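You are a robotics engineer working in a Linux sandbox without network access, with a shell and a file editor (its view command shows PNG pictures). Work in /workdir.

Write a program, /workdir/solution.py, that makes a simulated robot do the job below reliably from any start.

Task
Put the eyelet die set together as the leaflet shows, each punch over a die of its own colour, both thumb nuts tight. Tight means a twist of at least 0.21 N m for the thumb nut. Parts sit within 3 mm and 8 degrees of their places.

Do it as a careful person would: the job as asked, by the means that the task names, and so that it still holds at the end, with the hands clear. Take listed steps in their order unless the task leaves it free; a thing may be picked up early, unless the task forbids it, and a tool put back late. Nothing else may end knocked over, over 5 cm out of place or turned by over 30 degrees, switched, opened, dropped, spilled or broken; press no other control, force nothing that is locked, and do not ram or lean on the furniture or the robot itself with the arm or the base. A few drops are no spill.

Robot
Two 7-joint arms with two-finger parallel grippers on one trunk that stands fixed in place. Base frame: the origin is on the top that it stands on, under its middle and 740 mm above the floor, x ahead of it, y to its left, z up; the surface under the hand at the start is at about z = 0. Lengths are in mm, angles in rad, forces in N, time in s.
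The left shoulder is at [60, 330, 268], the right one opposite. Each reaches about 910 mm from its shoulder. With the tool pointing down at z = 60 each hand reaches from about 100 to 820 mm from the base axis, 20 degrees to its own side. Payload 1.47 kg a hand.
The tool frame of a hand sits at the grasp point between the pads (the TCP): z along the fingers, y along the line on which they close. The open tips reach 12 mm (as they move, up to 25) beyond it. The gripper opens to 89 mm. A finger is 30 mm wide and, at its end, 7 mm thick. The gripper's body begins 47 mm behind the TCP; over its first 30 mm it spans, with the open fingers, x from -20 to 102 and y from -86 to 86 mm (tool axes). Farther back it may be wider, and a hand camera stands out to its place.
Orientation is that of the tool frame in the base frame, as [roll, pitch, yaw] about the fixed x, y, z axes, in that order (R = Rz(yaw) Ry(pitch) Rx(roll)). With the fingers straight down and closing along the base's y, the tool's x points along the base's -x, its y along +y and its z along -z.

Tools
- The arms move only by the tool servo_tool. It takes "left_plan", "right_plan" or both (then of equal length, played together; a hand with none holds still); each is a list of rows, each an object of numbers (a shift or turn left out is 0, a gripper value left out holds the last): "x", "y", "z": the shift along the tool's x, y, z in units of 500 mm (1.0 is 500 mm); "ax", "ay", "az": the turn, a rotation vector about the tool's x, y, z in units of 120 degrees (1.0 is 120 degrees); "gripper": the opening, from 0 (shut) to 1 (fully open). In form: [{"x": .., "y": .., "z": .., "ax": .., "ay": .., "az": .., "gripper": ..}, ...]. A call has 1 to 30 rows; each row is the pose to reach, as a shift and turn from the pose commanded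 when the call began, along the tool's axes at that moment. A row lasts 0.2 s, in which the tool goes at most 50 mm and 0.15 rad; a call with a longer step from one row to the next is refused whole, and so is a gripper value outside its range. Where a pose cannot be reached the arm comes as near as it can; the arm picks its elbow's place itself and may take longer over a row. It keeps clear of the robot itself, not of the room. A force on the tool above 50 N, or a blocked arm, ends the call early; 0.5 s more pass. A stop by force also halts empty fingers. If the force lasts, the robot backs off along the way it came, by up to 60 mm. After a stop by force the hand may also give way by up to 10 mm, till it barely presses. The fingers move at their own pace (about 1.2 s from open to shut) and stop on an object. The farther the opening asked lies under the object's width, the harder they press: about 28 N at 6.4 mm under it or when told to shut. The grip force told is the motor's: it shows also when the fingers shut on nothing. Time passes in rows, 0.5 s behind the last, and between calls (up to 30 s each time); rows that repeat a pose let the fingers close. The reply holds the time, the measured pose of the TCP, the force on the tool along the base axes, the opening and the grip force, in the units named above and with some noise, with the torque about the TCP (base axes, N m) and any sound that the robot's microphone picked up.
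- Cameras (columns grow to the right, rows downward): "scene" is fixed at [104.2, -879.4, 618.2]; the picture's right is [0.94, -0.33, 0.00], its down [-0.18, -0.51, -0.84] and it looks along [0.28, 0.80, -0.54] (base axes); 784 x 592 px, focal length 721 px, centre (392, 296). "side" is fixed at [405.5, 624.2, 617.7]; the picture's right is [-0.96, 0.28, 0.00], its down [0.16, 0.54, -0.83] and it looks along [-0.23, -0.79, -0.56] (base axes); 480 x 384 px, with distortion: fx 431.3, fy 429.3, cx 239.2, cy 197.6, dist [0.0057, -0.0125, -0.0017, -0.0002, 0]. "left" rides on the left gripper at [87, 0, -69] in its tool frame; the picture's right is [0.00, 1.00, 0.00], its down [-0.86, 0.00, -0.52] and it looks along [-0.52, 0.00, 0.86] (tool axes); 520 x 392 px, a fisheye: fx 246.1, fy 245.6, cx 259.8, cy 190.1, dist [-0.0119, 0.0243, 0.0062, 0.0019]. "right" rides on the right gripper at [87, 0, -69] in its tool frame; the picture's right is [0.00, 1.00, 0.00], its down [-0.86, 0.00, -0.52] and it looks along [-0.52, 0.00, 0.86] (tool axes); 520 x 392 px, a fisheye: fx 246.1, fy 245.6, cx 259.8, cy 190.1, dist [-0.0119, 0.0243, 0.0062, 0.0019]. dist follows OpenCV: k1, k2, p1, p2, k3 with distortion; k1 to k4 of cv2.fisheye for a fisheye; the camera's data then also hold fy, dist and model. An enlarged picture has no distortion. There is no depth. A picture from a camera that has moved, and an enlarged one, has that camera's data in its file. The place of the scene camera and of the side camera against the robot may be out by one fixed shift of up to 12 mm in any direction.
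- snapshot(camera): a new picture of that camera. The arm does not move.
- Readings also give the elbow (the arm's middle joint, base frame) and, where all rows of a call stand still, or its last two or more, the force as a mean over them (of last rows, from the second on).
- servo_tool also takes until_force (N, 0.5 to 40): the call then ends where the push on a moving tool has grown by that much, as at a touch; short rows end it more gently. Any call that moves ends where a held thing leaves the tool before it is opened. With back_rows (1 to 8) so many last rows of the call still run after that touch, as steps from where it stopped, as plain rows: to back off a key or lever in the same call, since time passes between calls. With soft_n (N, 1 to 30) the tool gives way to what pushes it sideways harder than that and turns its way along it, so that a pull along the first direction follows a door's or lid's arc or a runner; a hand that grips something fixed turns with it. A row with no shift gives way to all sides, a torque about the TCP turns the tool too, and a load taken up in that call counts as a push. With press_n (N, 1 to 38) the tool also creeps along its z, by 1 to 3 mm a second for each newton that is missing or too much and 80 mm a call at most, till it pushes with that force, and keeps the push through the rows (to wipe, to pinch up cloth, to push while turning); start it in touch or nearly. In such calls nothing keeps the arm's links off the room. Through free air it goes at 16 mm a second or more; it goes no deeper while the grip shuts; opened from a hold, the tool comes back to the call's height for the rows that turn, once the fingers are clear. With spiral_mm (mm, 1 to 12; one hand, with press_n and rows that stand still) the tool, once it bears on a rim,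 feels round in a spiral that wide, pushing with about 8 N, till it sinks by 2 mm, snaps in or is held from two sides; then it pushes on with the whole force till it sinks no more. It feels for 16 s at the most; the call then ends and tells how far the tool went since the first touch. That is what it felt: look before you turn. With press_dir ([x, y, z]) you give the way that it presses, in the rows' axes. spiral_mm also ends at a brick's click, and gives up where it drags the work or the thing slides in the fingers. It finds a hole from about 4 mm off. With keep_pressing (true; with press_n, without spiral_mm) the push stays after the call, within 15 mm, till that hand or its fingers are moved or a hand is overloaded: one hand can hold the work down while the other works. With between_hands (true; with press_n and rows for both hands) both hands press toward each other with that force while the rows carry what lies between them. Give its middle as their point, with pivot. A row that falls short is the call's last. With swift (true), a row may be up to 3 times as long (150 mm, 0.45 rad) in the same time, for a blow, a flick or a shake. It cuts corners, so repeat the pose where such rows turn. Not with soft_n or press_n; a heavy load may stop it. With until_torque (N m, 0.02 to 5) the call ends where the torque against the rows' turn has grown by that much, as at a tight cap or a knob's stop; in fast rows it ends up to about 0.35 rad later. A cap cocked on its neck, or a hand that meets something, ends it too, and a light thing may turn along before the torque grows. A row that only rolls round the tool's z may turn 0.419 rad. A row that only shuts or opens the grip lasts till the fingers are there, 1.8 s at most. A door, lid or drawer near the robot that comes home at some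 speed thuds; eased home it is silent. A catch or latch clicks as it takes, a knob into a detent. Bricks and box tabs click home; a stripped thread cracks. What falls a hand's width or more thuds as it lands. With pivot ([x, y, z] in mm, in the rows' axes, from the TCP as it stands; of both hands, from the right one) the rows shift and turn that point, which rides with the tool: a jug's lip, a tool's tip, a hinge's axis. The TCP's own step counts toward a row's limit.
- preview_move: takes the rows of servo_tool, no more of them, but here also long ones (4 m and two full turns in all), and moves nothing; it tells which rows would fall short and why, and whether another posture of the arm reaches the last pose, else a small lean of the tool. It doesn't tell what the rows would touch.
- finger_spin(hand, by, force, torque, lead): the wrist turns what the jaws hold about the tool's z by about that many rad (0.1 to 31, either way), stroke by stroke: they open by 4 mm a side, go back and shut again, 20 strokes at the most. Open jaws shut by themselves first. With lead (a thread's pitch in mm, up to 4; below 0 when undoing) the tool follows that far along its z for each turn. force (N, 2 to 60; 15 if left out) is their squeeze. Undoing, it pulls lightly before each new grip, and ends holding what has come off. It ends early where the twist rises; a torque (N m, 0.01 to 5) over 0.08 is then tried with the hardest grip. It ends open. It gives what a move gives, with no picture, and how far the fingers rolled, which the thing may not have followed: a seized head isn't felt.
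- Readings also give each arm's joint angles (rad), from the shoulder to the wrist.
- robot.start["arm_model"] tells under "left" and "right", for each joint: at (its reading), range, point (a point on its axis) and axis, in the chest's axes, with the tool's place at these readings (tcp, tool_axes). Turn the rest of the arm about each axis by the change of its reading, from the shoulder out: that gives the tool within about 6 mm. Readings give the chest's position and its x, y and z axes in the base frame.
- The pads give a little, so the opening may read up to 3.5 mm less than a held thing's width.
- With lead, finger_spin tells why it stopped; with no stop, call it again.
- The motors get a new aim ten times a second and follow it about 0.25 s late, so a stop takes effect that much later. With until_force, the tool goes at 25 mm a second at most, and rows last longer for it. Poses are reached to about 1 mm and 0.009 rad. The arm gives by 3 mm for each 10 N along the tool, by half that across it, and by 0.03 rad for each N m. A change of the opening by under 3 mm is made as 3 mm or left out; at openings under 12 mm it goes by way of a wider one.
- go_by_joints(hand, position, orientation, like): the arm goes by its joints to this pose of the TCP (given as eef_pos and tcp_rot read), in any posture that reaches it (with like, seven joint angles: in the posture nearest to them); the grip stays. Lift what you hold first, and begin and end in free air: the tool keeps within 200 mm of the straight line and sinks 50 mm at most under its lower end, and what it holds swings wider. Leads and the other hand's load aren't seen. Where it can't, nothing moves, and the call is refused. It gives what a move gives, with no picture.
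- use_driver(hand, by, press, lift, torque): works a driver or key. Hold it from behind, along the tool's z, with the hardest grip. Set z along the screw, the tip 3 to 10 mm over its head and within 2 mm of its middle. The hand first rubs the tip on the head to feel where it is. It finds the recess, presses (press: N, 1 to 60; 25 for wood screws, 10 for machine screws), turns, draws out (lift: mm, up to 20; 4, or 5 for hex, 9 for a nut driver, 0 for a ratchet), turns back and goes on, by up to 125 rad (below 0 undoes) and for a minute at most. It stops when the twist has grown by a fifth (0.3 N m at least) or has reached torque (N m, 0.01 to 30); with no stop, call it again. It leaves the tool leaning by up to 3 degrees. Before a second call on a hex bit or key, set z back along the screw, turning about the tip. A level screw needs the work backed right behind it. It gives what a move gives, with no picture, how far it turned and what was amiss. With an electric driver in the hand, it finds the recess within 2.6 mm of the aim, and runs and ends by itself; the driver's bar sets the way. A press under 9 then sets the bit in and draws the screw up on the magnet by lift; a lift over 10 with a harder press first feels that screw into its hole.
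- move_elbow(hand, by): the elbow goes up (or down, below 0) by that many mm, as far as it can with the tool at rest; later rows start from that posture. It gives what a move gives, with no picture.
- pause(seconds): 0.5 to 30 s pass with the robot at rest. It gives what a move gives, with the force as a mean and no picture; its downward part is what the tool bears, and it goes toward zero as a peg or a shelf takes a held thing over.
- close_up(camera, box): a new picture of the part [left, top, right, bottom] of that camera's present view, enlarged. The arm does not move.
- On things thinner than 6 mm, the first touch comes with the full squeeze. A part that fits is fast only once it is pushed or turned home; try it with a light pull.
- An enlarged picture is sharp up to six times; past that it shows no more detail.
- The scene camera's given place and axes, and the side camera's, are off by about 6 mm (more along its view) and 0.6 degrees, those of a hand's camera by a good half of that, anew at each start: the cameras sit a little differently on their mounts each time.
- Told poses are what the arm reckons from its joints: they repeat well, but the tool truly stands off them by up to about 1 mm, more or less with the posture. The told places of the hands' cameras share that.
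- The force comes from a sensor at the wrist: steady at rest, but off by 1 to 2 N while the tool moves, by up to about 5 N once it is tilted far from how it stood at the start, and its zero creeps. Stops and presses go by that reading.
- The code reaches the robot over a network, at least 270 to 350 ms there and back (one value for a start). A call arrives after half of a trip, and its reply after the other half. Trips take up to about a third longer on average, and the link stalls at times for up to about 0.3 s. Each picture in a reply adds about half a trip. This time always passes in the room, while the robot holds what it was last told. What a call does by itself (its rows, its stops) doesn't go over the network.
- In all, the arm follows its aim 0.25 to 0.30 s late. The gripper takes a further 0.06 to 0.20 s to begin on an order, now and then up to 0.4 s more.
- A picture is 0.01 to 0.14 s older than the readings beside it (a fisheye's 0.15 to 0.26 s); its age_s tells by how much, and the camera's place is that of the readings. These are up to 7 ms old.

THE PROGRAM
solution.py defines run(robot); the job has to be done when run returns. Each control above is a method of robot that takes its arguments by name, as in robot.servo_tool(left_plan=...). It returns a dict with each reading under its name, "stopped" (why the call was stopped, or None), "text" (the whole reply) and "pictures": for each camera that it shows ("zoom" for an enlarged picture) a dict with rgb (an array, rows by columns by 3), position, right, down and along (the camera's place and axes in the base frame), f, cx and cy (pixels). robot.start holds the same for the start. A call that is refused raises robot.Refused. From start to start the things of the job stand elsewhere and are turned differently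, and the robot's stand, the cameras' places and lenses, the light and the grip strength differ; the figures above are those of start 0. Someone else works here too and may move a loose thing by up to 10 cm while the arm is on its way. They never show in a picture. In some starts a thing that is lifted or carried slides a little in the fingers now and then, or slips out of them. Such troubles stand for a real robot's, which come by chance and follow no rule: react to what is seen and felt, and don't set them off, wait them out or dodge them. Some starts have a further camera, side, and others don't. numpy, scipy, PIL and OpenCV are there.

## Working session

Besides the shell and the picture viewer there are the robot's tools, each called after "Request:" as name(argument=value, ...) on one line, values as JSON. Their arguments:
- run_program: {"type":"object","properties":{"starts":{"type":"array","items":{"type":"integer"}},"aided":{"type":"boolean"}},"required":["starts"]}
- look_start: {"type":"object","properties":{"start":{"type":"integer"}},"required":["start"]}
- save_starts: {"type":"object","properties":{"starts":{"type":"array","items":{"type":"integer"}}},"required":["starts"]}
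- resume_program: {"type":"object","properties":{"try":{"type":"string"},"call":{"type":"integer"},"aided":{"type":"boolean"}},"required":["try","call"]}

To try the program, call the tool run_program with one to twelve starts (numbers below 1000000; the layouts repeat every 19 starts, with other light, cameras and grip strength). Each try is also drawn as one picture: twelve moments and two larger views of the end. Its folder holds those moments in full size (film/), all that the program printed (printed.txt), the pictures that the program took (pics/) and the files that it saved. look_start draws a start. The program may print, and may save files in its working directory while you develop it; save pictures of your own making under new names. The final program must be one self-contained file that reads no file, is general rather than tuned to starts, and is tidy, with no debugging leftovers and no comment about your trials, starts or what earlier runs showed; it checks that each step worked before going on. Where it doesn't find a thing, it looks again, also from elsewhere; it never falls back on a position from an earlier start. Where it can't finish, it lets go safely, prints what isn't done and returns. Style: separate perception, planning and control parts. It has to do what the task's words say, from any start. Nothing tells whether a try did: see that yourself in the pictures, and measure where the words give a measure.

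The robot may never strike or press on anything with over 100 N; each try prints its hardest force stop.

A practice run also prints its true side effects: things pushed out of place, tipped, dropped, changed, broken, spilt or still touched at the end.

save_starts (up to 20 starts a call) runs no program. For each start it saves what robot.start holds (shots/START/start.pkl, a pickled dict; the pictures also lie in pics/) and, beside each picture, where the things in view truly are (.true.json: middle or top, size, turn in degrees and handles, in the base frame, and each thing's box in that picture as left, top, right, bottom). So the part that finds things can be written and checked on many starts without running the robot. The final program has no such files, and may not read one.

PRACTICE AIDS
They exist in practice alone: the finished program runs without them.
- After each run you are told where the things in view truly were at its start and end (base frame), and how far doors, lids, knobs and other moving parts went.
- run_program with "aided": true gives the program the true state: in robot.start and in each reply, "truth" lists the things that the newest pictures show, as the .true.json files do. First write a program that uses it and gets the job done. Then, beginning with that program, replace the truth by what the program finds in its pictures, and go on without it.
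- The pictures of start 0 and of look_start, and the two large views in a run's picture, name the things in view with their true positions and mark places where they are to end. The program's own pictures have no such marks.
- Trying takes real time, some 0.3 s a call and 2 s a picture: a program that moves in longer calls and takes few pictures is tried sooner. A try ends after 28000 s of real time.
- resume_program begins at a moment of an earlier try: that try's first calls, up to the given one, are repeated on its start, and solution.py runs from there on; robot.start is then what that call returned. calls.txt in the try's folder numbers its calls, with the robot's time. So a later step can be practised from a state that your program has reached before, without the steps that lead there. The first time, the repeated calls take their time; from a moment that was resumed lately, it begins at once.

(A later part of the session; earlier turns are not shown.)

```bash
cd /workdir; cat src/30_view.py src/31_fit.py src/32_search.py src/33_find.py
```

```text
# ======================================================================================
# Perception
# ======================================================================================

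def ramp(values, zero, one):
    return np.clip((values - zero) / (one - zero), 0, 1)


def sample(image, pixels):
    pixels = np.asarray(pixels, np.float32)
    flat = pixels.reshape(-1, pixels.shape[-2], 2)
    values = cv2.remap(image, flat, None, cv2.INTER_LINEAR)
    return values.reshape(pixels.shape[:-1] + image.shape[2:])


def gradients(image, blur):
    smooth = cv2.GaussianBlur(np.sqrt(np.float32(image) + 8) * 24, (0, 0), blur)
    return cv2.Scharr(smooth, -1, 1, 0) / 32, cv2.Scharr(smooth, -1, 0, 1) / 32


def band(values, low, high, soft):
    return ramp(values, low - soft, low) * ramp(values, high + soft, high)


COLOURS = {
    "gold": lambda h, s, v: np.max([band(h, 35, 65, 5) * ramp(s, 0.5, 0.62),
                                    band(h, 47, 72, 5) * ramp(s, 0.08, 0.2),
                                    0.5 * ramp(v, 1.3, 1.45)], 0),
    "red": lambda h, s, v: band(h, -8, 10, 6) * ramp(s, 0.2, 0.38),
    "green": lambda h, s, v: band(h, 118, 136, 10) * ramp(s, 0.15, 0.27),
    "blue": lambda h, s, v: band(h, 212, 228, 10) * ramp(s, 0.2, 0.33),
    "slate": lambda h, s, v: band(h, 182, 210, 14) * band(s, 0.085, 0.25, 0.05),
    "wood": lambda h, s, v: band(h, 26, 38, 7) * band(s, 0.26, 0.5, 0.1),
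    "paper": lambda h, s, v: ramp(s, 0.22, 0.14) * ramp(v, 1.0, 1.25),
    "white": lambda h, s, v: ramp(s, 0.22, 0.12) * ramp(v, 0.7, 1.15),
    "black": lambda h, s, v: ramp(s, 0.22, 0.12) * ramp(v, 1.0, 0.72),
    "silver": lambda h, s, v: 0.6 * ramp(s, 0.26, 0.14),
}


@dataclass
class Camera:
    """What is learnt of a hand's camera: how it sits on its mount and how it shows the table."""

    mount: np.ndarray = field(default_factory=lambda: np.eye(4))
    grey: np.ndarray = None
    is_calibrated: bool = False

    def balance(self, views):
        pixels = np.vstack([view.image[::8, ::8].reshape(-1, 3) for view in views]) + 1.0
        self.grey = np.ones(3)
        for tolerance in (0.2, 0.08):
            ratios = pixels / self.grey
            neutral = np.ptp(ratios, axis=1) < tolerance * ratios.max(1)
            self.grey = np.median(pixels[neutral], axis=0)


class View:
    """An enlarged picture of a hand's camera, and the pose of the tool when it was taken."""

    def __init__(self, picture, tool, camera, distance):
        self.tool, self.lens = tool, camera
        self.focal, self.centre = picture["f"], np.array([picture["cx"], picture["cy"]]) - 0.5
        self.image = np.asarray(picture["rgb"], np.uint8)
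        self.size = np.array(self.image.shape[1::-1])
        self.scale = self.focal / distance

    @property
    def camera(self):
        return self.tool @ CAMERA @ self.lens.mount

    @property
    def eye(self):
        return self.camera[:3, 3]

    def pixels(self, points):
        return self.project(apply(inverse(self.camera), points))

    def on_level(self, pixels, z):
        """Where the rays of the pixels meet the level z."""
        rays = np.c_[(pixels - self.centre) / self.focal, np.ones(len(pixels))]
        rays = rotate(self.camera, rays)
        return self.eye + rays * (z - self.eye[2]) / np.minimum(rays[:, 2:], -0.05)

    def tones(self):
        smooth = cv2.GaussianBlur(np.float32(self.image), (0, 0), max(0.8, 0.5 * self.scale))
        tones = cv2.cvtColor(np.float32(smooth / self.lens.grey), cv2.COLOR_RGB2HSV)
        tones[..., 0] = (tones[..., 0] + 30) % 360 - 30
        return tones

    def colour_at(self, name, pixels):
        columns, rows = np.clip(np.round(pixels), 0, self.size - 1).astype(int).T
        return COLOURS[name](*self.tones[rows, columns].T)

    def project(self, local):
        """Pixels of points that are given in the camera's frame."""
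        return local[..., :2] / np.maximum(local[..., 2:], 1.0) * self.focal + self.centre

    def shows(self, pixels, border=3):
        return ((pixels > border) & (pixels < self.size - 1 - border)).all(-1)

    def gradients(self):
        return gradients(self.image, 0.9)

    def noise(self):
        return float(np.percentile(norm(np.dstack(self.gradients)[::4, ::4]), 40))

    def nearest_edges(self, pixels, normals, reach):
        """Along each normal: the way to the likeliest edge in pixels, and how clear it is."""
        steps = np.arange(-np.ceil(2 * reach) - 3, np.ceil(2 * reach) + 3.1, 0.5)
        places = pixels[:, None] + steps[:, None] * normals[:, None]
        dx, dy = (sample(gradient, places) for gradient in self.gradients)
        across = norm(dx * normals[:, None, :1] + dy * normals[:, None, 1:])
        aligned = (across / np.maximum(np.hypot(norm(dx), norm(dy)), 1e-6)) ** 6
        sharp = across - 0.7 * ndimage.minimum_filter1d(across, 13, axis=1)
        clear = (ramp(sharp, 1.2 * self.noise, 2 * self.noise + 4) * aligned)[:, 1:-1]
        left, here, right = across[:, :-2], across[:, 1:-1], across[:, 2:]
        clear *= (here >= left) & (here > right)
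        offsets = steps[1:-1] + 0.25 * (left - right) / np.minimum(left - 2 * here + right, -1e-6)
        likely = clear * here ** 0.25 * np.exp(-0.5 * (offsets / reach) ** 2)
        best = np.arange(len(pixels)), likely.argmax(1)
        return np.clip(offsets[best], steps[0], steps[-1]), clear[best]
def crowding(places, pieces):
    """For each piece of edge in a picture, given in mm: how many of them run along there."""
    ways, headings = places[:, None] - places, unit(pieces)
    along = dot(ways, headings)
    nearness = np.exp(-0.5 * (along ** 2 / 1.5 ** 2 + (dot(ways, ways) - along ** 2) / 0.8 ** 2))
    return np.maximum(1, (nearness * (headings @ headings.T) ** 4) @ norm(pieces) / 3.8)


def edge_errors(thing, view, occluders, reach, pivot):
    """How far the thing's edges lie from the picture's.

    Returns the errors in mm, their weights, the edges' seen lengths, and the errors' slopes
    against a twist of the thing about the pivot and against a twist of the camera.
    """
    to_camera = inverse(view.camera) @ thing.pose
    edges = thing.shape.outline(inverse(to_camera)[:3, 3])
    edges = edges[view.shows(view.project(apply(to_camera, edges[:, :3])))]
    edges = edges[~hidden(occluders, view.eye, apply(thing.pose, edges[:, :3]), -0.4)]
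    if not len(edges):
        return np.zeros(0), np.zeros(0), np.zeros(0), np.zeros((0, 12))
    points = apply(to_camera, edges[:, :3])
    pixels, scale = view.project(points), view.focal / points[:, 2]
    pieces = view.project(points + rotate(to_camera, edges[:, 3:])) - pixels
    normals, lengths = unit(pieces[:, ::-1] * [-1, 1]), norm(pieces) / scale
    if thing.shape.is_round:
        lengths /= crowding(pixels / scale.mean(), pieces / scale.mean())
    offsets, clear = view.nearest_edges(pixels, normals, max(0.8, reach * scale.mean()))
    slope = np.c_[normals, -dot(normals, points[:, :2]) / points[:, 2]]
    to_pivot = inverse(pivot) @ view.camera
    own = rotate(to_pivot, slope)
    slopes = [own, np.cross(apply(to_pivot, points), own), -slope, -np.cross(points, slope)]
    return offsets / scale, clear, lengths, np.hstack(slopes)


def colours_seen(thing, view, occluders):
    points = apply(thing.pose, thing.shape.core)
    pixels = view.pixels(points)
    seen = view.shows(pixels) & ~hidden(occluders, view.eye, points, -0.4)
    return view.colour_at(thing.shape.colour, pixels[seen])


def colour_weight(shape):
    """How many mm of edge one point of the right colour is worth."""
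    return (50 if shape.is_round else 300) / len(shape.core)


def refine(thing, views, freedom, occluders, reaches, pivot=None, mount=None):
    """The thing moved onto the edges in the pictures, looking less far for them each time.

    The freedom is how far it may be expected to shift along and turn about the pivot's axes, by
    default the base's axes at its centre.  A camera mount that is handed in, and that the views
    share, is corrected along with it.
    """
    thing = Thing(thing.shape, thing.pose)
    pivot = pose(position=thing.centre) if pivot is None else pivot
    spread = np.r_[freedom, np.repeat([4.0, 0.008], 3) * (mount is not None)]
    moved = np.zeros(12)
    for reach in reaches:
        measured = [edge_errors(thing, view, occluders, reach, pivot) for view in views]
        errors, clear, lengths, slopes = map(np.concatenate, zip(*measured))
        slopes *= spread
        trust, step = clear * np.minimum(lengths, 2) / (2 * reach) ** 2, np.zeros(12)
        for _ in range(3):
            weighted = slopes.T * trust / (1 + ((errors - slopes @ step) / reach) ** 2) ** 2
            step = np.linalg.solve(weighted @ slopes + np.eye(12), weighted @ errors - moved)
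        moved += step
        thing.pose = pivot @ from_twist((step * spread)[:6]) @ inverse(pivot) @ thing.pose
        if mount is not None:
            mount[:] = mount @ from_twist((step * spread)[6:])
    found = clear * np.exp(-0.5 * ((errors - slopes @ step) / (0.1 + reaches[-1])) ** 2)
    thing.match = found @ lengths / max(lengths.sum(), 1e-6)
    tints = np.concatenate([colours_seen(thing, view, occluders) for view in views])
    thing.tint = tints.mean() if len(tints) else 0.0
    thing.evidence = (found - 0.35) @ lengths + colour_weight(thing.shape) * (tints - 0.5).sum()
    return thing
class Clues:
    """A view boiled down for searching: one map for each edge direction and one for each colour.

    The maps, in per cent, are above zero where they speak for a thing and below zero where they
    speak against it.  Edges of known things, and all that the screens hide, say nothing.
    """

    SCALE, DIRECTIONS = 1.25, 8

    def __init__(self, view, slack, known=(), screens=()):
        self.view, self.zoom = view, min(1.0, self.SCALE / view.scale)
        size = tuple(np.round(view.size * self.zoom).astype(int))
        dx, dy = gradients(cv2.resize(view.image, size, interpolation=cv2.INTER_AREA), 0.8)
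        doubled = dot(dx, dx) - dot(dy, dy) + 2j * dot(dx, dy)
        strength = np.sqrt(np.abs(doubled))
        noise = np.percentile(strength[::3, ::3], 40)
        crest = strength / np.maximum(cv2.dilate(strength, np.ones((3, 3))), 1e-6)
        sharp = strength - cv2.erode(strength, np.ones((7, 7)))
        explained = self.outlines(known, size)
        coarse = grid(*(np.linspace(0, length - 1, 96) for length in view.size))
        screened = hidden(screens, view.eye, view.on_level(coarse, 5), 3.0).reshape(96, 96).T
        self.open = cv2.resize(screened.astype(np.float32), size) < 0.5
        edges = ramp(sharp, 1.5 * noise + 0.5, 2.5 * noise + 5) * crest ** 3 * self.open * ~explained
        edges = [np.float32(edges * (0.5 + 0.5 * np.cos(np.angle(doubled) - angle)) ** 5)
                 for angle in circle_angles(self.DIRECTIONS)]
        radius = 8 * view.scale * self.zoom
        density = np.sort([cv2.GaussianBlur(edge, (0, 0), radius) for edge in edges], 0)
        self.roundness = np.sqrt(np.maximum(density[:5].mean(0) * radius, 0))
        maps = [np.maximum(self.widened(edge, slack), 0.25 * explained) - 0.35 for edge in edges]
        tones = cv2.resize(view.tones, size, interpolation=cv2.INTER_NEAREST_EXACT)
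        maps += [rule(*np.moveaxis(tones, -1, 0)) - 0.5 for rule in COLOURS.values()]
        self.maps = np.stack([np.pad(np.int8(100 * image * self.open), 1) for image in maps])

    def outlines(self, things, size):
        mask = np.zeros(size[::-1], np.uint8)
        for thing in things:
            edges = thing.shape.outline(apply(inverse(thing.pose), self.view.eye))
            ends = edges[:, None, :3] + edges[:, None, 3:] * [[-0.5], [0.5]]
            pixels = np.clip(self.view.pixels(apply(thing.pose, ends)) * self.zoom, -5000, 5000)
            cv2.polylines(mask, np.round(pixels).astype(np.int32), False, 1, 3)
        return mask > 0

    @staticmethod
    def widened(edge, slack):
        result = grown = edge
        for step in range(1, slack + 2):
            grown = cv2.dilate(grown, cv2.getStructuringElement(step % 2, (3, 3)))
            result = np.maximum(result, grown * (1 - 0.6 * (step / (slack + 1)) ** 2))
        return result

    def read(self, channels, x, y, z):
        """The maps' values at points that are given in the camera's frame."""
        _, height, width = self.maps.shape
        factor = np.float32(self.view.focal * self.zoom) / np.maximum(z, 1)
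        middle = ((self.view.centre + 0.5) * self.zoom + 1).astype(np.float32)
        columns = np.clip(x * factor + middle[0], 0, width - 1).astype(np.int32)
        rows = np.clip(y * factor + middle[1], 0, height - 1).astype(np.int32)
        return self.maps.ravel()[(channels * height + rows) * width + columns]

    def look_up(self, image, points):
        """An image of the maps' size read at points in the room; nan where they are not seen."""
        pixels = self.view.pixels(points)
        values = sample(np.where(self.open, image, np.nan).astype(np.float32), pixels * self.zoom)
        return np.where(self.view.shows(pixels, 8), values, np.nan)

    def colour(self, name):
        return self.maps[self.DIRECTIONS + list(COLOURS).index(name), 1:-1, 1:-1] / 100 + 0.5


@functools.lru_cache(maxsize=None)
def templates(shape):
    """Evenly spread edges, and the length that each stands for, seen from 0, 5, 10 ... degrees."""
    count, results, weights = 44 if shape.is_round else 90, [], []
    for sight in direction(np.radians(np.arange(0, 181 if shape.is_round else 1, 5.0)), 0.0):
        edges = shape.outline(shape.middle + sight * (350 if shape.is_round else 5000))
        edges = edges[edges[:, 2] < 150]
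        places, pieces = np.cross(edges[:, :3], sight), np.cross(edges[:, 3:], sight)
        lengths = np.cumsum(norm(pieces) / crowding(places, pieces))
        weights.append(lengths[-1] / count)
        results.append(edges[np.searchsorted(lengths, (np.arange(count) + 0.5) * weights[-1])])
    return np.array(results), np.array(weights)


def weigh_poses(shape, turns, origins, all_clues):
    """The evidence for the shape in each of the turns at each of that turn's origins."""
    table, lengths = templates(shape)
    core = shape.core[np.linspace(0, len(shape.core) - 1, 16).astype(int)]
    core_weight = colour_weight(shape) * len(shape.core) / len(core)
    total = np.zeros(origins.shape[:2], np.float32)
    for clues in all_clues:
        view, to_camera = clues.view, inverse(clues.view.camera)
        places = apply(to_camera, origins).astype(np.float32)
        seen = np.flatnonzero(view.shows(view.project(places[0]), -0.6 * shape.reach))
        if not len(seen):
            continue
        places, frames, index = places[:, seen], turns, np.zeros(len(turns), int)
        if shape.is_round:
            sight = unit(view.eye - origins.mean((0, 1)))
            frames = frame_along(turns[:, :3, 2], sight)
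            index = np.round(np.degrees(np.arccos(turns[:, :3, 2] @ sight)) / 5).astype(int)
        points, pieces = (rotate(to_camera @ frames, part) for part in np.split(table[index], 2, -1))
        near = places.mean(1, keepdims=True) + points
        along = view.project(near + pieces) - view.project(near)
        angles = np.arctan2(along[..., 0], -along[..., 1]) / np.pi
        channels = np.round(angles * clues.DIRECTIONS).astype(np.int32) % clues.DIRECTIONS
        colour = clues.DIRECTIONS + list(COLOURS).index(shape.colour)
        channels = np.pad(channels, ((0, 0), (0, len(core))), constant_values=colour)
        points = np.hstack([points, rotate(to_camera @ frames, core)]).astype(np.float32)
        coordinates = (places[:, :, None, axis] + points[:, None, :, axis] for axis in range(3))
        values = clues.read(channels[:, None], *coordinates)
        total[:, seen] += (values[..., :-len(core)].sum(-1) * lengths[index, None]
                           + values[..., -len(core):].sum(-1) * core_weight)
    return total / 100


class Relief:
    """The heights of what a part may rest on, with the edges drawn back a little."""

    CORNER, SIZE = np.float32([-150, -900]), (1050, 1800)

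    def __init__(self, things):
        heights = np.zeros(self.SIZE, np.float32)
        for thing in sorted(things, key=lambda thing: thing.centre[2]):
            hulls = [solid.corners() for solid in thing.solids]
            for corners in sorted(hulls, key=lambda hull: hull[:, 2].max()):
                outline = cv2.convexHull(self.cells(corners)[:, ::-1].copy())
                cv2.fillConvexPoly(heights, outline, float(corners[:, 2].max()))
            for x, y, radius, floor in thing.shape.holes:
                centre = self.cells(apply(thing.pose, [x, y, 0]))[::-1].tolist()
                cv2.circle(heights, centre, round(radius), floor, -1)
        self.heights = cv2.erode(heights, np.ones((5, 5)))

    def cells(self, points):
        cells = (points[..., :2] - self.CORNER + 0.5).astype(np.int32)
        return np.clip(cells, 0, np.array(self.SIZE, np.int32) - 1)

    def under(self, points):
        cells = self.cells(points)
        return self.heights[cells[..., 0], cells[..., 1]]

    def drop(self, shape, turns, spots):
        """The part's origins when, in each turn, it is let down with its middle over each spot."""
        offsets = rotate(turns, shape.skin - shape.middle)[:, None]
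        ground = self.under(np.float32(spots[:, None, :2]) + np.float32(offsets[..., :2]))
        heights = (ground - offsets[..., 2]).max(-1)
        middles = np.dstack([np.broadcast_to(spots[:, :2], heights.shape + (2,)), heights])
        return middles - rotate(turns, shape.middle[None])

    def settle(self, part):
        """The pose that the round part tips into from where it is."""
        axis = part.pose[:3, 2]
        tilts = np.radians(np.arange(181))
        turns = frame_along(direction(tilts, np.arctan2(axis[1], axis[0])), Z)
        origins = self.drop(part.shape, turns, part.centre[None])[:, 0]
        heights = (origins + rotate(turns, part.shape.middle[None])[:, 0])[:, 2]
        lowest = heights == ndimage.minimum_filter1d(heights, 9)
        rests = np.flatnonzero(lowest | (np.sin(tilts) < 1e-6))
        best = rests[np.argmin(np.abs(tilts[rests] - np.arccos(np.clip(axis[2], -1, 1))))]
        return shift(*origins[best]) @ turns[best]


@functools.lru_cache(maxsize=None)
def all_turns(shape):
    """Every way a round part may point, more finely for the long ones."""
    step = np.radians(15 if shape.height > 40 else 20)
    last = 90 if shape.has_equal_ends else 180
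    tilts = [tilt for tilt in (0, 20, 40, 60, 78, 90, 102, 120, 150, 180) if tilt <= last]
    axes = [direction(tilt, circle_angles(max(1, round(2 * np.pi * np.sin(tilt) / step))))
            for tilt in np.radians(tilts)]
    return frame_along(np.vstack(axes), Z)


def best_poses(scores, turns, origins, count, alike, apart):
    """The best scores and poses, each unlike the better ones in its turn or apart from them."""
    scores, poses = scores.copy(), []
    for _ in range(count):
        which, where = np.unravel_index(scores.argmax(), scores.shape)
        poses.append((scores.max(), shift(*origins[which, where]) @ turns[which]))
        near = norm(origins - origins[which, where]) < apart
        scores[near & alike(turns, turns[which])[:, None]] = -np.inf
    return poses
FLAT = np.array([8, 8, 0, 0, 0, 0.08])
NEARLY_FLAT = np.array([8, 8, 1, 0.003, 0.003, 0.08])
ROLLING = np.array([3, 3, 0, 0, 0, 0.2])
LOOSE = np.array([3, 3, 3, 0.25, 0.25, 0.25])
LOOSE_PLATE = np.array([5, 5, 3, 0.03, 0.03, 0.06])
COARSE_TO_FINE = (4, 3, 2, 1.5, 1, 0.7, 0.5, 0.4)


def mean_seen(values):
    """The mean over the first axis of the values that are not nan, and how many there are."""
    count = np.isfinite(values).sum(0)
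    return np.nansum(values, 0) / np.maximum(count, 1), count


def showing(views, point, margin):
    """The views that show the point, or miss it by less than the margin."""
    return [view for view in views if view.shows(view.pixels(point), -margin * view.scale)] or views


def best_fit(fits):
    return max(fits, key=lambda thing: thing.evidence, default=None)


def slide_and_flip(thing, views, freedom, occluders, slides):
    """A long, nearly symmetric thing fitted anew, also further along itself and end for end."""
    guesses = [Thing(thing.shape, thing.pose @ shift(x=slide) @ turn(Z, angle))
               for slide in slides for angle in (0, np.pi)]
    fits = [refine(guess, views, freedom, occluders, (3, 2, 1)) for guess in guesses]
    fits.sort(key=lambda fit: -fit.evidence)
    return best_fit(refine(fit, views, freedom, occluders, (2, 1.5, 1, 0.7, 0.5))
                    for fit in fits[:3])


def best_level_fit(shape, all_clues, origins, headings, freedom, occluders):
    """The best fit of a large shape that lies level at one of the origins and headings."""
    def alike(turns, other):
        return np.abs(turns[:, :3, 0] @ other[:3, 0]) > 0.9

    turns = turn(Z, headings)
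    origins = np.broadcast_to(origins, (len(turns),) + origins.shape)
    scores = np.vstack([weigh_poses(shape, turns[part], origins[part], all_clues)
                        for part in np.array_split(np.arange(len(turns)), 6)])
    views = [clues.view for clues in all_clues]
    return best_fit(refine(Thing(shape, guess), showing(views, guess[:3, 3], 0.8 * shape.reach),
                           freedom, occluders, (5, 4, 3, 2, 1.5, 1, 0.7))
                    for _, guess in best_poses(scores, turns, origins, 3, alike, 30))


def find_leaflets(all_clues):
    """The leaflets that stand at the back of the bench, facing the robot."""
    origins = grid(np.arange(460, 660, 5.0), np.arange(-700, 800, 5.0), [0])
    headings, leaflets = np.radians(np.arange(-6, 7, 1.5)), []
    while len(origins):
        found = best_level_fit(LEAFLET, all_clues, origins, headings, FLAT, ())
        if found.match < 0.45 or found.evidence < 50:
            break
        leaflets.append(found)
        origins = origins[np.abs(origins[:, 1] - found.pose[1, 3]) > 430]
    return leaflets


def find_large(shape, all_clues, area, others):
    """The likeliest pose of a board, a plate or the die set in the area, or None."""
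    xs, ys = (np.arange(*span, 6.0) for span in area)
    spots = grid(xs, ys, [20])
    cover, _ = mean_seen([clues.look_up(clues.colour(shape.colour), spots.reshape(len(xs), -1, 3))
                          for clues in all_clues])
    width = min(np.ptp(shape.hull[:, :2], axis=0).min(), 130)
    cover = ndimage.uniform_filter(cover, max(2, round(width / 6))).ravel()
    for solid in solids_of(other for other in others if other.shape.colour == shape.colour):
        cover[solid.distance(spots) < 0.4 * width] = 0
    levels, slides, freedom = [0], [0], FLAT
    if shape in PLATES:
        levels, slides, freedom = (0, 10, 21), range(-27, 28, 9), LOOSE_PLATE
    order = np.argsort(-cover)[:2500 // len(levels)]
    spots = spots[order[cover[order] > max(0.35 * cover.max(), 0.1)]]
    if not len(spots):
        return None
    origins = np.vstack([spots * [1, 1, 0] + level * Z for level in levels])
    best = best_level_fit(shape, all_clues, origins, circle_angles(72), freedom, solids_of(others))
    views = showing([clues.view for clues in all_clues], best.centre, shape.reach)
    best = slide_and_flip(best, views, freedom, solids_of(others), slides)
    return best if best.match > 0.25 and best.evidence > 50 else None


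def promising_spots(all_clues, area):
    """Places where the pictures agree on edges that run all ways, as round parts have them."""
    xs, ys = (np.arange(*span, 3.0) for span in area)
    votes = np.zeros((len(xs), len(ys)))
    for height in (8, 22, 38):
        spots = grid(xs, ys, [height]).reshape(len(xs), -1, 3)
        mean, count = mean_seen([clues.look_up(clues.roundness, spots) for clues in all_clues])
        votes = np.maximum(votes, mean * count / (count + 0.3))
    peaks = np.argwhere((votes == ndimage.maximum_filter(votes, 7)) & (votes > 0.25))
    return [np.array([xs[i], ys[j], 20]) for i, j in peaks[np.argsort(-votes[tuple(peaks.T)])]]


def guesses_near(spot, all_clues, relief):
    """Round parts, each with its score, that would explain the pictures near the spot."""
    def alike(turns, other):
        return turns[:, :3, 2] @ other[:3, 2] > 0.75

    all_clues = [clues for clues in all_clues
                 if np.isfinite(clues.look_up(clues.open, spot[None])[0])]
    around = spot + grid(*[np.arange(-14, 15, 3.5)] * 2, [0])
    offsets = grid(*[np.arange(-30, 31, 2.5)] * 2, [0])
    for shape in ROUND_PARTS:
        tints = [clues.look_up(clues.colour(shape.colour), around) for clues in all_clues]
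        if np.any(np.greater(tints, 0.45)):
            turns = all_turns(shape)
            origins = relief.drop(shape, turns, spot + offsets[norm(offsets) < shape.reach + 2])
            scores = weigh_poses(shape, turns, origins, all_clues)
            for score, guess in best_poses(scores, turns, origins, 4, alike, 15):
                yield Thing(shape, guess, evidence=score)


def worth_fitting(guesses):
    """The guesses that are neither repeats nor far worse than their rivals for the same spot."""
    kept = []
    for guess in sorted(guesses, key=lambda guess: -guess.evidence):
        rivals = [other for other in kept if norm(other.centre - guess.centre) < 14]
        repeated = any(other.shape is guess.shape and np.abs(other.pose - guess.pose).max() < 0.1
                       for other in rivals)
        least = max([-25] + [other.evidence * 0.7 - 30 for other in rivals])
        if not repeated and guess.evidence > least:
            kept.append(guess)
    return kept


def sinks_into(part, solids):
    return any(solid.distance(apply(part.pose, part.shape.core)).min() < 0 for solid in solids)


def at_rest(part, relief, views, occluders):
    """The part moved to where it would rest, unless the pictures speak against that."""
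    rested = part
    for _ in range(2):
        rested = Thing(part.shape, relief.settle(rested))
        rested = refine(rested, views, ROLLING, occluders, (1.5, 1, 0.7))
    on_level_ground = np.ptp(relief.under(apply(part.pose, 1.2 * part.shape.skin))) < 1
    agrees = rested.pose[:3, 2] @ part.pose[:3, 2] > (0.93 if on_level_ground else 0.997)
    near = norm(rested.centre - part.centre) < 6
    if agrees and near:
        return replace(part, pose=rested.pose)
    sunk = max(0.0, -apply(part.pose, part.shape.skin)[:, 2].min())
    return replace(part, pose=shift(z=sunk) @ part.pose)


def find_round_parts(views, area, standing, taken, hints, tolerance):
    """All that looks like a round part in the area, among the things known to stand there.

    No part is found within the solids that are taken.  Hints are parts that were seen before.
    """
    walls = TRUNK + solids_of(thing for thing in standing if thing.shape is LEAFLET)
    heels = solids_of(thing for thing in standing if thing.shape is HEEL_BOARD)
    screens = walls + [solid for solid in heels if not solid.floor]
    all_clues = [Clues(view, 1, standing, screens) for view in views]
    relief, occluders = Relief(standing), TRUNK + solids_of(standing)
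    guesses = [guess for spot in promising_spots(all_clues, area)
               if min(solid.distance(spot * [1, 1, 0.2]) for solid in walls) > 3
               for guess in guesses_near(spot, all_clues, relief)]

    def surroundings(guess):
        return showing(views, guess.centre, 10), near_solids(occluders, guess.centre, 70)

    def fitted(guess):
        seen, near = surroundings(guess)
        return refine(guess, seen, LOOSE, near, np.geomspace(1.8, tolerance, 5))

    parts = []
    for part in sorted(map(fitted, worth_fitting(guesses) + hints), key=lambda fit: -fit.evidence):
        if part.evidence > 15 and not sinks_into(part, screens + taken + solids_of(parts)):
            if part.shape is SPRING:  # its coils are easily taken for its ends
                part = best_fit(fitted(Thing(SPRING, part.pose @ shift(z=z))) for z in (-6, 0, 6))
            parts.append(at_rest(part, relief, *surroundings(part)))
    return parts
```

```bash
cd /workdir; cat dev/build.py dev/trace.py dev/main_dev.py dev/tr.py dev/calls.py dev/data.py
```

```text
"""build.py lib | build.py final | build.py dev [stop=N] [limit=T] [resume=RUNFOLDER:CALL]"""
import sys,glob,pickle,zlib,base64
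parts=[open(f).read().strip('\n') for f in sorted(glob.glob('/workdir/src/*.py'))]
lib='\n\n\n'.join(parts)+'\n'
open('/workdir/build/lib.py','w').write(lib+open('/workdir/dev/trace.py').read())
mode=sys.argv[1]; opt=dict(a.split('=') for a in sys.argv[2:])
if mode=='lib': sys.exit()
out=lib
if mode=='dev':
    blob=None
    if 'resume' in opt:
        f,n=opt['resume'].split(':'); d=pickle.load(open(f'/workdir/runs/{f}/rec.pkl','rb'))
        p=[p for p in d['points'] if p[0]<=int(n)][-1]; print('resume at call',p[0],'t',p[1])
        st={k:v for k,v in d['start'].items() if k not in('truth','text')}
        blob=base64.b64encode(zlib.compress(pickle.dumps(dict(start=st,n=p[0],state=p[2])))).decode()
    out+='\n\n'+open('/workdir/dev/trace.py').read()+open('/workdir/dev/main_dev.py').read()
    out+=f"STOP_AFTER={opt.get('stop')}\nTIME_LIMIT={opt.get('limit',4000)}\nRESUME={blob!r}\n"
open('/workdir/solution.py','w').write(out)
compile(out,'solution.py','exec')
print(len(out.splitlines()),'lines')
# ---- development only: logging, tracing, checkpoints ----
import pickle, time, traceback, base64, zlib, types
np.set_printoptions(suppress=True, precision=2, linewidth=200)
_SHAPES = {s.name: s for s in (*ROUND_PARTS, *PLATES, SHOE, HEEL_BOARD, LEAFLET, RACK, TOOL_BOARD)}
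_ASM = {}
_assembled = assembled
def assembled(seats):
    s = _assembled(seats); _ASM[id(s)] = seats; return s
def enc(o):
    if isinstance(o, Shape): return ('@asm', enc(_ASM[id(o)])) if id(o) in _ASM else ('@shape', o.name)
    if isinstance(o, Seat): return ('@seat', o.shape.name, o.place, o.entry, o.drops)
    if isinstance(o, Thing): return ('@thing', enc(o.shape), o.pose.copy(), o.match, o.tint, o.evidence)
    if isinstance(o, Solid): return ('@solid', o.frame, o.half, o.radius, o.floor)
    if isinstance(o, View): return ('@view', o.index, o.side, o.tool, enc(o.lens), o.focal, o.centre, o.scale)
    if isinstance(o, Camera): return ('@cam', o.mount.copy(), o.grey, o.is_calibrated)
    if isinstance(o, Bench): return ('@bench', enc(o.leaflets), enc(o.boards), enc(o.parts), None if o.shoe is None else o.shoe.copy(), enc(o.filled))
    if isinstance(o, Grip): return ('@grip', enc(o.shape), o.held, o.width, o.cost, o.fits_seat)
    if isinstance(o, Arm): return ('@arm', o.side, o.pose, o.joints, o.gap, enc(o.grip), list(o.troubles), enc(o.camera))
    if isinstance(o, Visit): return ('@visit', o.way, o.gap, o.drop, o.cost)
    if isinstance(o, Transfer): return ('@transfer', enc(o.grip), enc(o.pick), o.cost, o.rest)
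    if isinstance(o, np.ndarray): return o.copy()
    if isinstance(o, (list, tuple)): return type(o)(enc(x) for x in o)
    if isinstance(o, dict): return {k: enc(v) for k, v in o.items()}
    if isinstance(o, (int, float, str, bool, type(None), np.generic)): return o
    return ('@other', type(o).__name__)
def dec(o, ctx=None):
    d = lambda x: dec(x, ctx)
    if isinstance(o, tuple) and o and isinstance(o[0], str) and o[0][:1] == '@':
        k, a = o[0], o[1:]
        if k == '@asm': return assembled(d(a[0]))
        if k == '@shape': return _SHAPES[a[0]]
        if k == '@seat':
            same = [s for s in itertools.chain(*STEPS) if s.shape.name == a[0] and tuple(s.place) == tuple(a[1])]
            return same[0] if same else Seat(_SHAPES[a[0]], *a[1:])
        if k == '@thing': return Thing(d(a[0]), a[1].copy(), *a[2:])
        if k == '@solid': return Solid(*a)
        if k == '@cam': return Camera(a[0].copy(), *a[1:])
        if k == '@view':
            v = View.__new__(View); v.index, v.side, v.tool, v.lens, v.focal, v.centre, v.scale = a[0], a[1], a[2], d(a[3]), *a[4:]
            v.image = v.rgb = ctx.image(v.index); v.size = np.array(v.image.shape[1::-1]); return v
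        if k == '@bench':
            b = Bench(); b.leaflets, b.boards, b.parts, b.shoe, b.filled = d(a[0]), d(a[1]), d(a[2]), a[3], d(a[4]); return b
        if k == '@grip': return Grip(d(a[0]), *a[1:])
        if k == '@arm':
            r = Arm.__new__(Arm); r.side, r.pose, r.joints, r.gap, r.grip, r.troubles, r.camera = *a[:4], d(a[4]), list(a[5]), d(a[6])
            r.kinematics = Kinematics(ctx.start, r.side); return r
        if k == '@visit': return Visit(*a)
        if k == '@transfer': return Transfer(d(a[0]), d(a[1]), *a[2:])
        return None
    if isinstance(o, (list, tuple)): return type(o)(d(x) for x in o)
    if isinstance(o, dict): return {k: d(v) for k, v in o.items()}
    return o
class Rec:
    def __init__(s, robot, start, calls):
        s._r, s.start, s.Refused, s.log, s.t, s.n, s.truth, s.npic = robot, start, robot.Refused, [], start.get('t', 0), calls, {}, 0
        s.lines, s.trace, s.points = [], [], []
        s.note(robot.start)
    def note(s, r):
        s.newest = r.get('truth') or []
    def __getattr__(s, name):
        f = getattr(s._r, name)
        def call(**kw):
            s.n += 1
            try: r = f(**kw)
            except s.Refused as e:
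                s.log.append((s.n, name, kw, ('refused', str(e)))); say('REFUSED', name, str(e)[:300]); raise
            c = dict(r); c['pictures'] = {k: {a: b for a, b in v.items() if a != 'rgb'} for k, v in (r.get('pictures') or {}).items()}
            s.log.append((s.n, name, kw, c)); s.t = r.get('t', s.t); s.last = r
            if name == 'close_up': s.npic += 1; s.note(r)
            elif r.get('stopped') or 'sound' in r.get('text', ''):
                side = 'left' if 'left_plan' in kw or kw.get('hand') == 'left' else 'right'
                say('   stop:', str(r.get('stopped'))[:90], np.array(r[side + '_eef_pos']), 'F', r[side + '_ft_force'], 'M', r[side + '_moment'], 'gap', r[side + '_finger_gap'], [l for l in r['text'].splitlines() if 'sound' in l])
            return r
        return call
    def save(s):
        st = dict(s.start); st['pictures'] = {k: {a: b for a, b in v.items() if a != 'rgb'} for k, v in (st.get('pictures') or {}).items()}
        pickle.dump(dict(start=st, log=s.log, trace=s.trace, points=s.points), open('rec.pkl', 'wb'))
        open('log.txt', 'w').write('\n'.join(s.lines) + '\n')
def say(*a): R.lines.append(f"[{R.t:.0f} #{R.n} p{R.npic}] " + ' '.join(str(x) for x in a))
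def tag(t): return 'None' if t is None else f"{t.shape.name}{np.round(t.centre, 1)} tilt{np.degrees(np.arccos(np.clip(t.pose[2, 2], -1, 1))):.1f} m{t.match:.2f} t{t.tint:.2f} e{t.evidence:.0f}" + vs_truth(t)
_NAMES = {'spring': 'die spring', 'collar': 'nylon collar'}
def vs_truth(t):
    c = [x for x in R.newest if x['name'] == _NAMES.get(t.shape.name, t.shape.name)]
    if not c: return ''
    centre = apply(t.pose, [0, 0, 60.25]) if t.shape.name == 'die shoe' else t.centre
    x = min(c, key=lambda x: norm(centre - x['centre']))
    return f" | d{centre - x['centre']} tilt{x.get('tilt')}" + ('' if t.shape.is_round else f" dyaw{(np.degrees(np.arctan2(t.pose[1, 0], t.pose[0, 0])) - x['yaw'] + 180) % 360 - 180:.2f}")
def traced(owner, name, show=None, keep=True, before=None):
    f = owner[name] if isinstance(owner, dict) else getattr(owner, name)
    def g(*a, **k):
        if before: say(before(*a, **k))
        args, n, t0 = enc((a, k)) if keep else None, R.n, time.process_time()
        r = f(*a, **k)
        if keep: R.trace.append((name, n, args, enc(r)))
        if show: say(f'  {name}', show(r, *a, **k), f'({time.process_time() - t0:.0f}s)' * (time.process_time() - t0 > 1.5))
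        return r
    owner.__setitem__(name, g) if isinstance(owner, dict) else setattr(owner, name, g)
def move_text(m):
    if m is None: return 'NONE'
    g = m.grip; lean = np.degrees(np.arctan2(-g.held[0, 2], -g.held[2, 2]))
    return f"c{m.cost:.0f} lean{lean:.0f} held{g.held[:3, 3]} w{g.width} g{g.cost:.0f} p{m.pick.cost:.0f} way{len(m.pick.way)} gap+{m.pick.gap - g.width:.0f}" + ('' if m.rest is None else f' REST{m.rest[:3, 3]} tilt{np.degrees(np.arccos(np.clip(m.rest[2, 2], -1, 1))):.0f}')
def hand_text(r, part, view, *a):
    rel = lambda t: apply(inverse(view.tool), t.centre)
    return tag(r) + f' moved{rel(r) - rel(part)} rot{np.degrees(norm(np.cross(r.pose[:3, 2], part.pose[:3, 2]))):.1f}'
def instrument():
    G = globals(); view = Arm.view
    def view2(self, *a, **k):
        v = view(self, *a, **k); v.index, v.side = R.npic - 1, self.side; return v
    Arm.view = view2
    traced(Bench, 'find_die_set', lambda r, b, *a: tag(b.die_set) if r else r)
    traced(Bench, 'take_stock', lambda r, b, *a: f'{len(b.leaflets)} leaflets {[x.shape.name for x in b.boards]} ' + ' '.join(f'{p.shape.name}:{p.evidence:.0f}' for p in b.parts))
    traced(Bench, 'inspect', lambda r, *a: tag(r))
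    traced(Bench, 'update')
    traced(G, 'calibrate', lambda r, *a: tag(r))
    traced(G, 'fit_die_set', lambda r, d, *a: tag(r) + f' moved{r.pose[:3, 3] - d.pose[:3, 3]}')
    traced(G, 'fit_in_hand', hand_text)
    traced(G, 'fit_at_seat', lambda r, *a: tag(r[0]) + f' error {r[1]:.1f}')
    traced(G, 'plan_move', lambda r, arm, *a: arm.side + ' ' + move_text(r))
    traced(G, 'plan_stroke', None, False)
    for name in EXTRA_TRACES:
        if name in G: traced(G, name, lambda r, *a, **k: tag(r) if isinstance(r, Thing) else str(r)[:200])
    traced(Job, 'fill', keep=False, before=lambda j, seat: f'FILL {seat.shape.name} {seat.place[0]}')
    traced(Job, 'tighten', keep=False, before=lambda j, seat: f'TIGHTEN {seat.place[0]}')
    traced(Job, 'survey', keep=False, before=lambda j: 'SURVEY')
    traced(Worker, 'look_around', keep=False, before=lambda w, p: f'look_around {p}')
    traced(Worker, 'insert', lambda r, w, seat, place, drop: f'drop {drop} at{(inverse(place) @ w.arm.pose @ w.arm.grip.held)[:3, 3]} F{w.arm.force}', keep=False)
    traced(Arm, 'roll', lambda r, arm, angle, step, **k: f'{angle:.2f} {k} -> {r} j7 {arm.joints[6]:.2f} F{arm.force} M{arm.moment} gap{arm.gap}', keep=False)
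    traced(Arm, 'swing', lambda r, *a: r, keep=False)
    recover = Worker.recover
    def recover2(w):
        R.points.append((R.n, R.t, enc(dict(bench=w.bench, arms=w.arms, side=w.arm.side, way_back=w.way_back, disturbed=w.disturbed, surveys=JOB.surveys, tight=list(JOB.tight)))))
        R.save(); return recover(w)
    Worker.recover = recover2
EXTRA_TRACES = []
_print = print
def print(*a): say('PRINT', *a); _print(f'[{R.t:.0f} #{R.n}]', *a)
_Job = Job
def run(robot):
    global R, JOB
    state = RESUME and pickle.loads(zlib.decompress(base64.b64decode(RESUME)))
    start = dict(robot.start)
    if state:
        start = {**state['start'], **{k: v for k, v in start.items() if k != 'pictures'}}
        for side in ('left', 'right'): start['pictures'][side]['rgb'] = np.zeros((392, 520, 3), np.uint8)
    R = Rec(robot, start, state['n'] if state else 0); instrument()
    JOB = job = Job(R)
    if state:
        s = dec(state['state'], R); w = job.worker
        w.bench = job.bench = s['bench']; w.way_back, w.disturbed, job.surveys, job.tight = s['way_back'], s['disturbed'], s['surveys'], set(s['tight'])
        for arm, old in zip(w.arms, s['arms']):
            arm.grip, arm.troubles, arm.camera = old.grip, old.troubles, old.camera
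            if arm.side == s['side']: w.arm = arm
        survey = job.survey
        def skip(): job.survey = survey; return True
        if job.bench.shoe is not None: job.survey = skip
    if STOP_AFTER is not None: globals()['STEPS_ALL'] = STEPS
    fill = job.fill
    def fill2(seat):
        if STOP_AFTER is not None and len(job.bench.filled) >= STOP_AFTER or R.t > TIME_LIMIT: raise KeyboardInterrupt
        return fill(seat)
    job.fill = fill2
    try:
        job.work()
    except KeyboardInterrupt: print('dev stop')
    except Exception: say(traceback.format_exc()); _print(traceback.format_exc()[-350:])
    try:
        job.worker.disturbed.clear(); job.persist(job.leave)
        _print('filled', len(job.bench.filled), 'tight', len(job.tight), 't', R.t, 'calls', R.n)
    except Exception: say(traceback.format_exc()); _print(traceback.format_exc()[-350:])
    R.save()
"""load a traced run"""
from data import *
import time
class Run:
    def __init__(s,name):
        s.f=glob.glob(f'/workdir/runs/{name}*')[0] if '_' not in name else f'/workdir/runs/{name}'
        s.d=pickle.load(open(s.f+'/rec.pkl','rb')); s.start=s.d['start']; s.log={l[0]:l for l in s.d['log']}
        s.files=sorted(glob.glob(s.f+'/pics/*_zoom.png'),key=lambda p:int(p.split('/')[-1].split('_')[0]))
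    def image(s,i): return cv2.imread(s.files[i])[:,:,::-1].copy()
    def calls(s,name): return [(n,a,r) for k,n,a,r in s.d['trace'] if k==name]
    def get(s,name,n,k=0):
        _,a,r=[c for c in s.calls(name) if c[0]>=n][k]; return S.dec(a,s)[0],S.dec(r,s)
    def truth(s,n): return [l for l in s.d['log'] if l[0]<=n and l[1]=='close_up'][-1][3].get('truth',[])
import sys; sys.path.insert(0,'/workdir/dev')
from tr import *
R=Run(sys.argv[1])
for n in [k for a in sys.argv[2:] for k in range(int(a.split('-')[0]),int(a.split('-')[-1])+1)]:
    _,name,kw,r=R.log[n]
    if name=='close_up': continue
    if not isinstance(r,dict): print(n,r); continue
    s='left' if 'left_plan' in kw or kw.get('hand')=='left' else 'right'; rows=kw.get(s+'_plan',[{}])
    w=rows[-1]; d=np.array([w.get(k,0) for k in 'x y z ax ay az'.split()])*np.repeat([500,2.0944],3)
    print(n,s[0],len(rows),d,'->',r[s+'_eef_pos'],np.array(r[s+'_joint angles']),'F',r[s+'_ft_force'],'M',r[s+'_moment'],r[s+'_finger_gap'],[x[-110:] for x in r['text'].splitlines() if not x.startswith(('left_','right_','chest','t:')) and 'allow' not in x])
import pickle, glob, cv2, numpy as np, sys
sys.path.insert(0,'/workdir/build')
np.set_printoptions(suppress=True,precision=2,linewidth=200)
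def folder(n): return glob.glob(f'/workdir/runs/02[012]_start{n}')[0]
def load(f):
    """record, and its pictures each with the last readings"""
    if isinstance(f,int): f=folder(f)
    d=pickle.load(open(f+'/rec.pkl','rb')); files=sorted(glob.glob(f+'/pics/*_zoom.png'),key=lambda p:int(p.split('/')[-1].split('_')[0])); pics=[]; last=d['start']
    for k,(name,kw,r) in enumerate(d['log']):
        if not isinstance(r,dict): continue
        if name=='close_up':
            p=dict(r['pictures']['zoom']); p['file']=files[len(pics)] if len(pics)<len(files) else None; p['side']=kw['camera']; p['read']=last; p['call']=k; pics.append(p)
        elif 'right_eef_pos' in r: last=r
    d['pics']=pics
    return d
def rgb(p):
    if 'rgb' not in p: p['rgb']=cv2.imread(p['file'])[:,:,::-1].copy()
    return p
def sheet(ims,cols,name='/workdir/view/m.png',size=None):
    if size: ims=[cv2.resize(i,None,fx=size/max(i.shape[:2]),fy=size/max(i.shape[:2]),interpolation=cv2.INTER_AREA if size<max(i.shape[:2]) else cv2.INTER_CUBIC) for i in ims]
    h=max(i.shape[0] for i in ims); w=max(i.shape[1] for i in ims); rows=(len(ims)+cols-1)//cols
    M=np.zeros((rows*h,cols*w,3),np.uint8)
    for k,i in enumerate(ims): M[(k//cols)*h:(k//cols)*h+i.shape[0],(k%cols)*w:(k%cols)*w+i.shape[1]]=i if i.ndim==3 else i[...,None]
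    cv2.imwrite(name,M[:,:,::-1])
import lib as S
def tool_of(p):
    r=p['read']; s=p['side']
    return S.pose(S.Rotation.from_euler('xyz',r[s+'_tcp_rot']).as_matrix(),r[s+'_eef_pos'])
def views_of(d,mounts=None):
    mounts=mounts or dict(left=np.eye(4),right=np.eye(4)); out=[]; cams={s:S.Camera(mounts[s]) for s in mounts}
    for p,t in zip(d['pics'],d['extra']):
        v=S.View(rgb(p),tool_of(p),cams[p['side']],380 if t[0]=='survey' else 300); v.tag=t[0]; v.side=p['side']; v.rgb=p['rgb']; out.append(v)
    for s in cams: cams[s].balance([v for v in out if v.side==s and v.tag=='survey'])
    return out,mounts
def truth(d,name): return [t for t in d['start']['truth'] if t['name']==name]
def flat(t): return S.shift(t['centre'][0],t['centre'][1],t['foot_top_z'][0])@S.turn(S.Z,np.radians(t['yaw']))
def draw(v,things,k=1.0,crop=None,half=40,occ=()):
    im=v.rgb; off=np.zeros(2)
    if crop is not None:
        c=S.apply(S.inverse(v.camera),crop); u=v.project(c); h=half*v.focal/c[2]; k=k/(2*h); off=u-h
        im=cv2.warpAffine(im,np.array([[k,0,-off[0]*k],[0,k,-off[1]*k]]),(int(round(2*h*k)),)*2,flags=cv2.INTER_CUBIC)
    else: im=cv2.warpAffine(im,np.array([[k,0,0],[0,k,0]],float),tuple(int(x) for x in v.size*k),flags=cv2.INTER_CUBIC)
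    for t in things:
        T=S.inverse(v.camera)@t.pose; e=t.shape.outline(S.inverse(T)[:3,3])
        e=e[~S.hidden(occ,v.camera[:3,3],S.apply(t.pose,e[:,:3]),-.4)]
        for u in (v.project(S.apply(T,e[:,:3]))-off)*k:
            if np.abs(u).max()<3000: cv2.circle(im,tuple(int(x) for x in u*16),10,(255,0,255),-1,cv2.LINE_AA,4)
    return im
def calibrated(n):
    d=load(n); V,M=views_of(d,pickle.load(open('/workdir/build/mounts.pkl','rb'))[n]); return d,V
def ortho(v,x0,x1,y0,y1,z,k=2,T=np.eye(4),step=20):
    """rows: x downward, columns: y rightward"""
    xs=np.arange(x0,x1,1/k); ys=np.arange(y0,y1,1/k); P=S.apply(T,S.grid(xs,ys,[z])).reshape(len(xs),len(ys),3)
    u=v.project(S.apply(S.inverse(v.camera),P)).astype(np.float32); im=cv2.remap(v.rgb,u,None,cv2.INTER_CUBIC)
    for x in range(int(np.ceil(x0/step))*step,int(x1),step):
        r=int((x-x0)*k); cv2.line(im,(0,r),(8,r),(255,255,0)); cv2.putText(im,str(x),(10,r+4),0,.35,(255,255,0))
    for y in range(int(np.ceil(y0/step))*step,int(y1),step):
        c=int((y-y0)*k); cv2.line(im,(c,0),(c,8),(255,255,0)); cv2.putText(im,str(y),(c-10,20),0,.35,(255,255,0))
    return im
def nearest(V,p,n=1,tag='survey'):
    return sorted([v for v in V if v.tag==tag],key=lambda v:S.norm(v.camera[:2,3]-p[:2]))[:n]
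```

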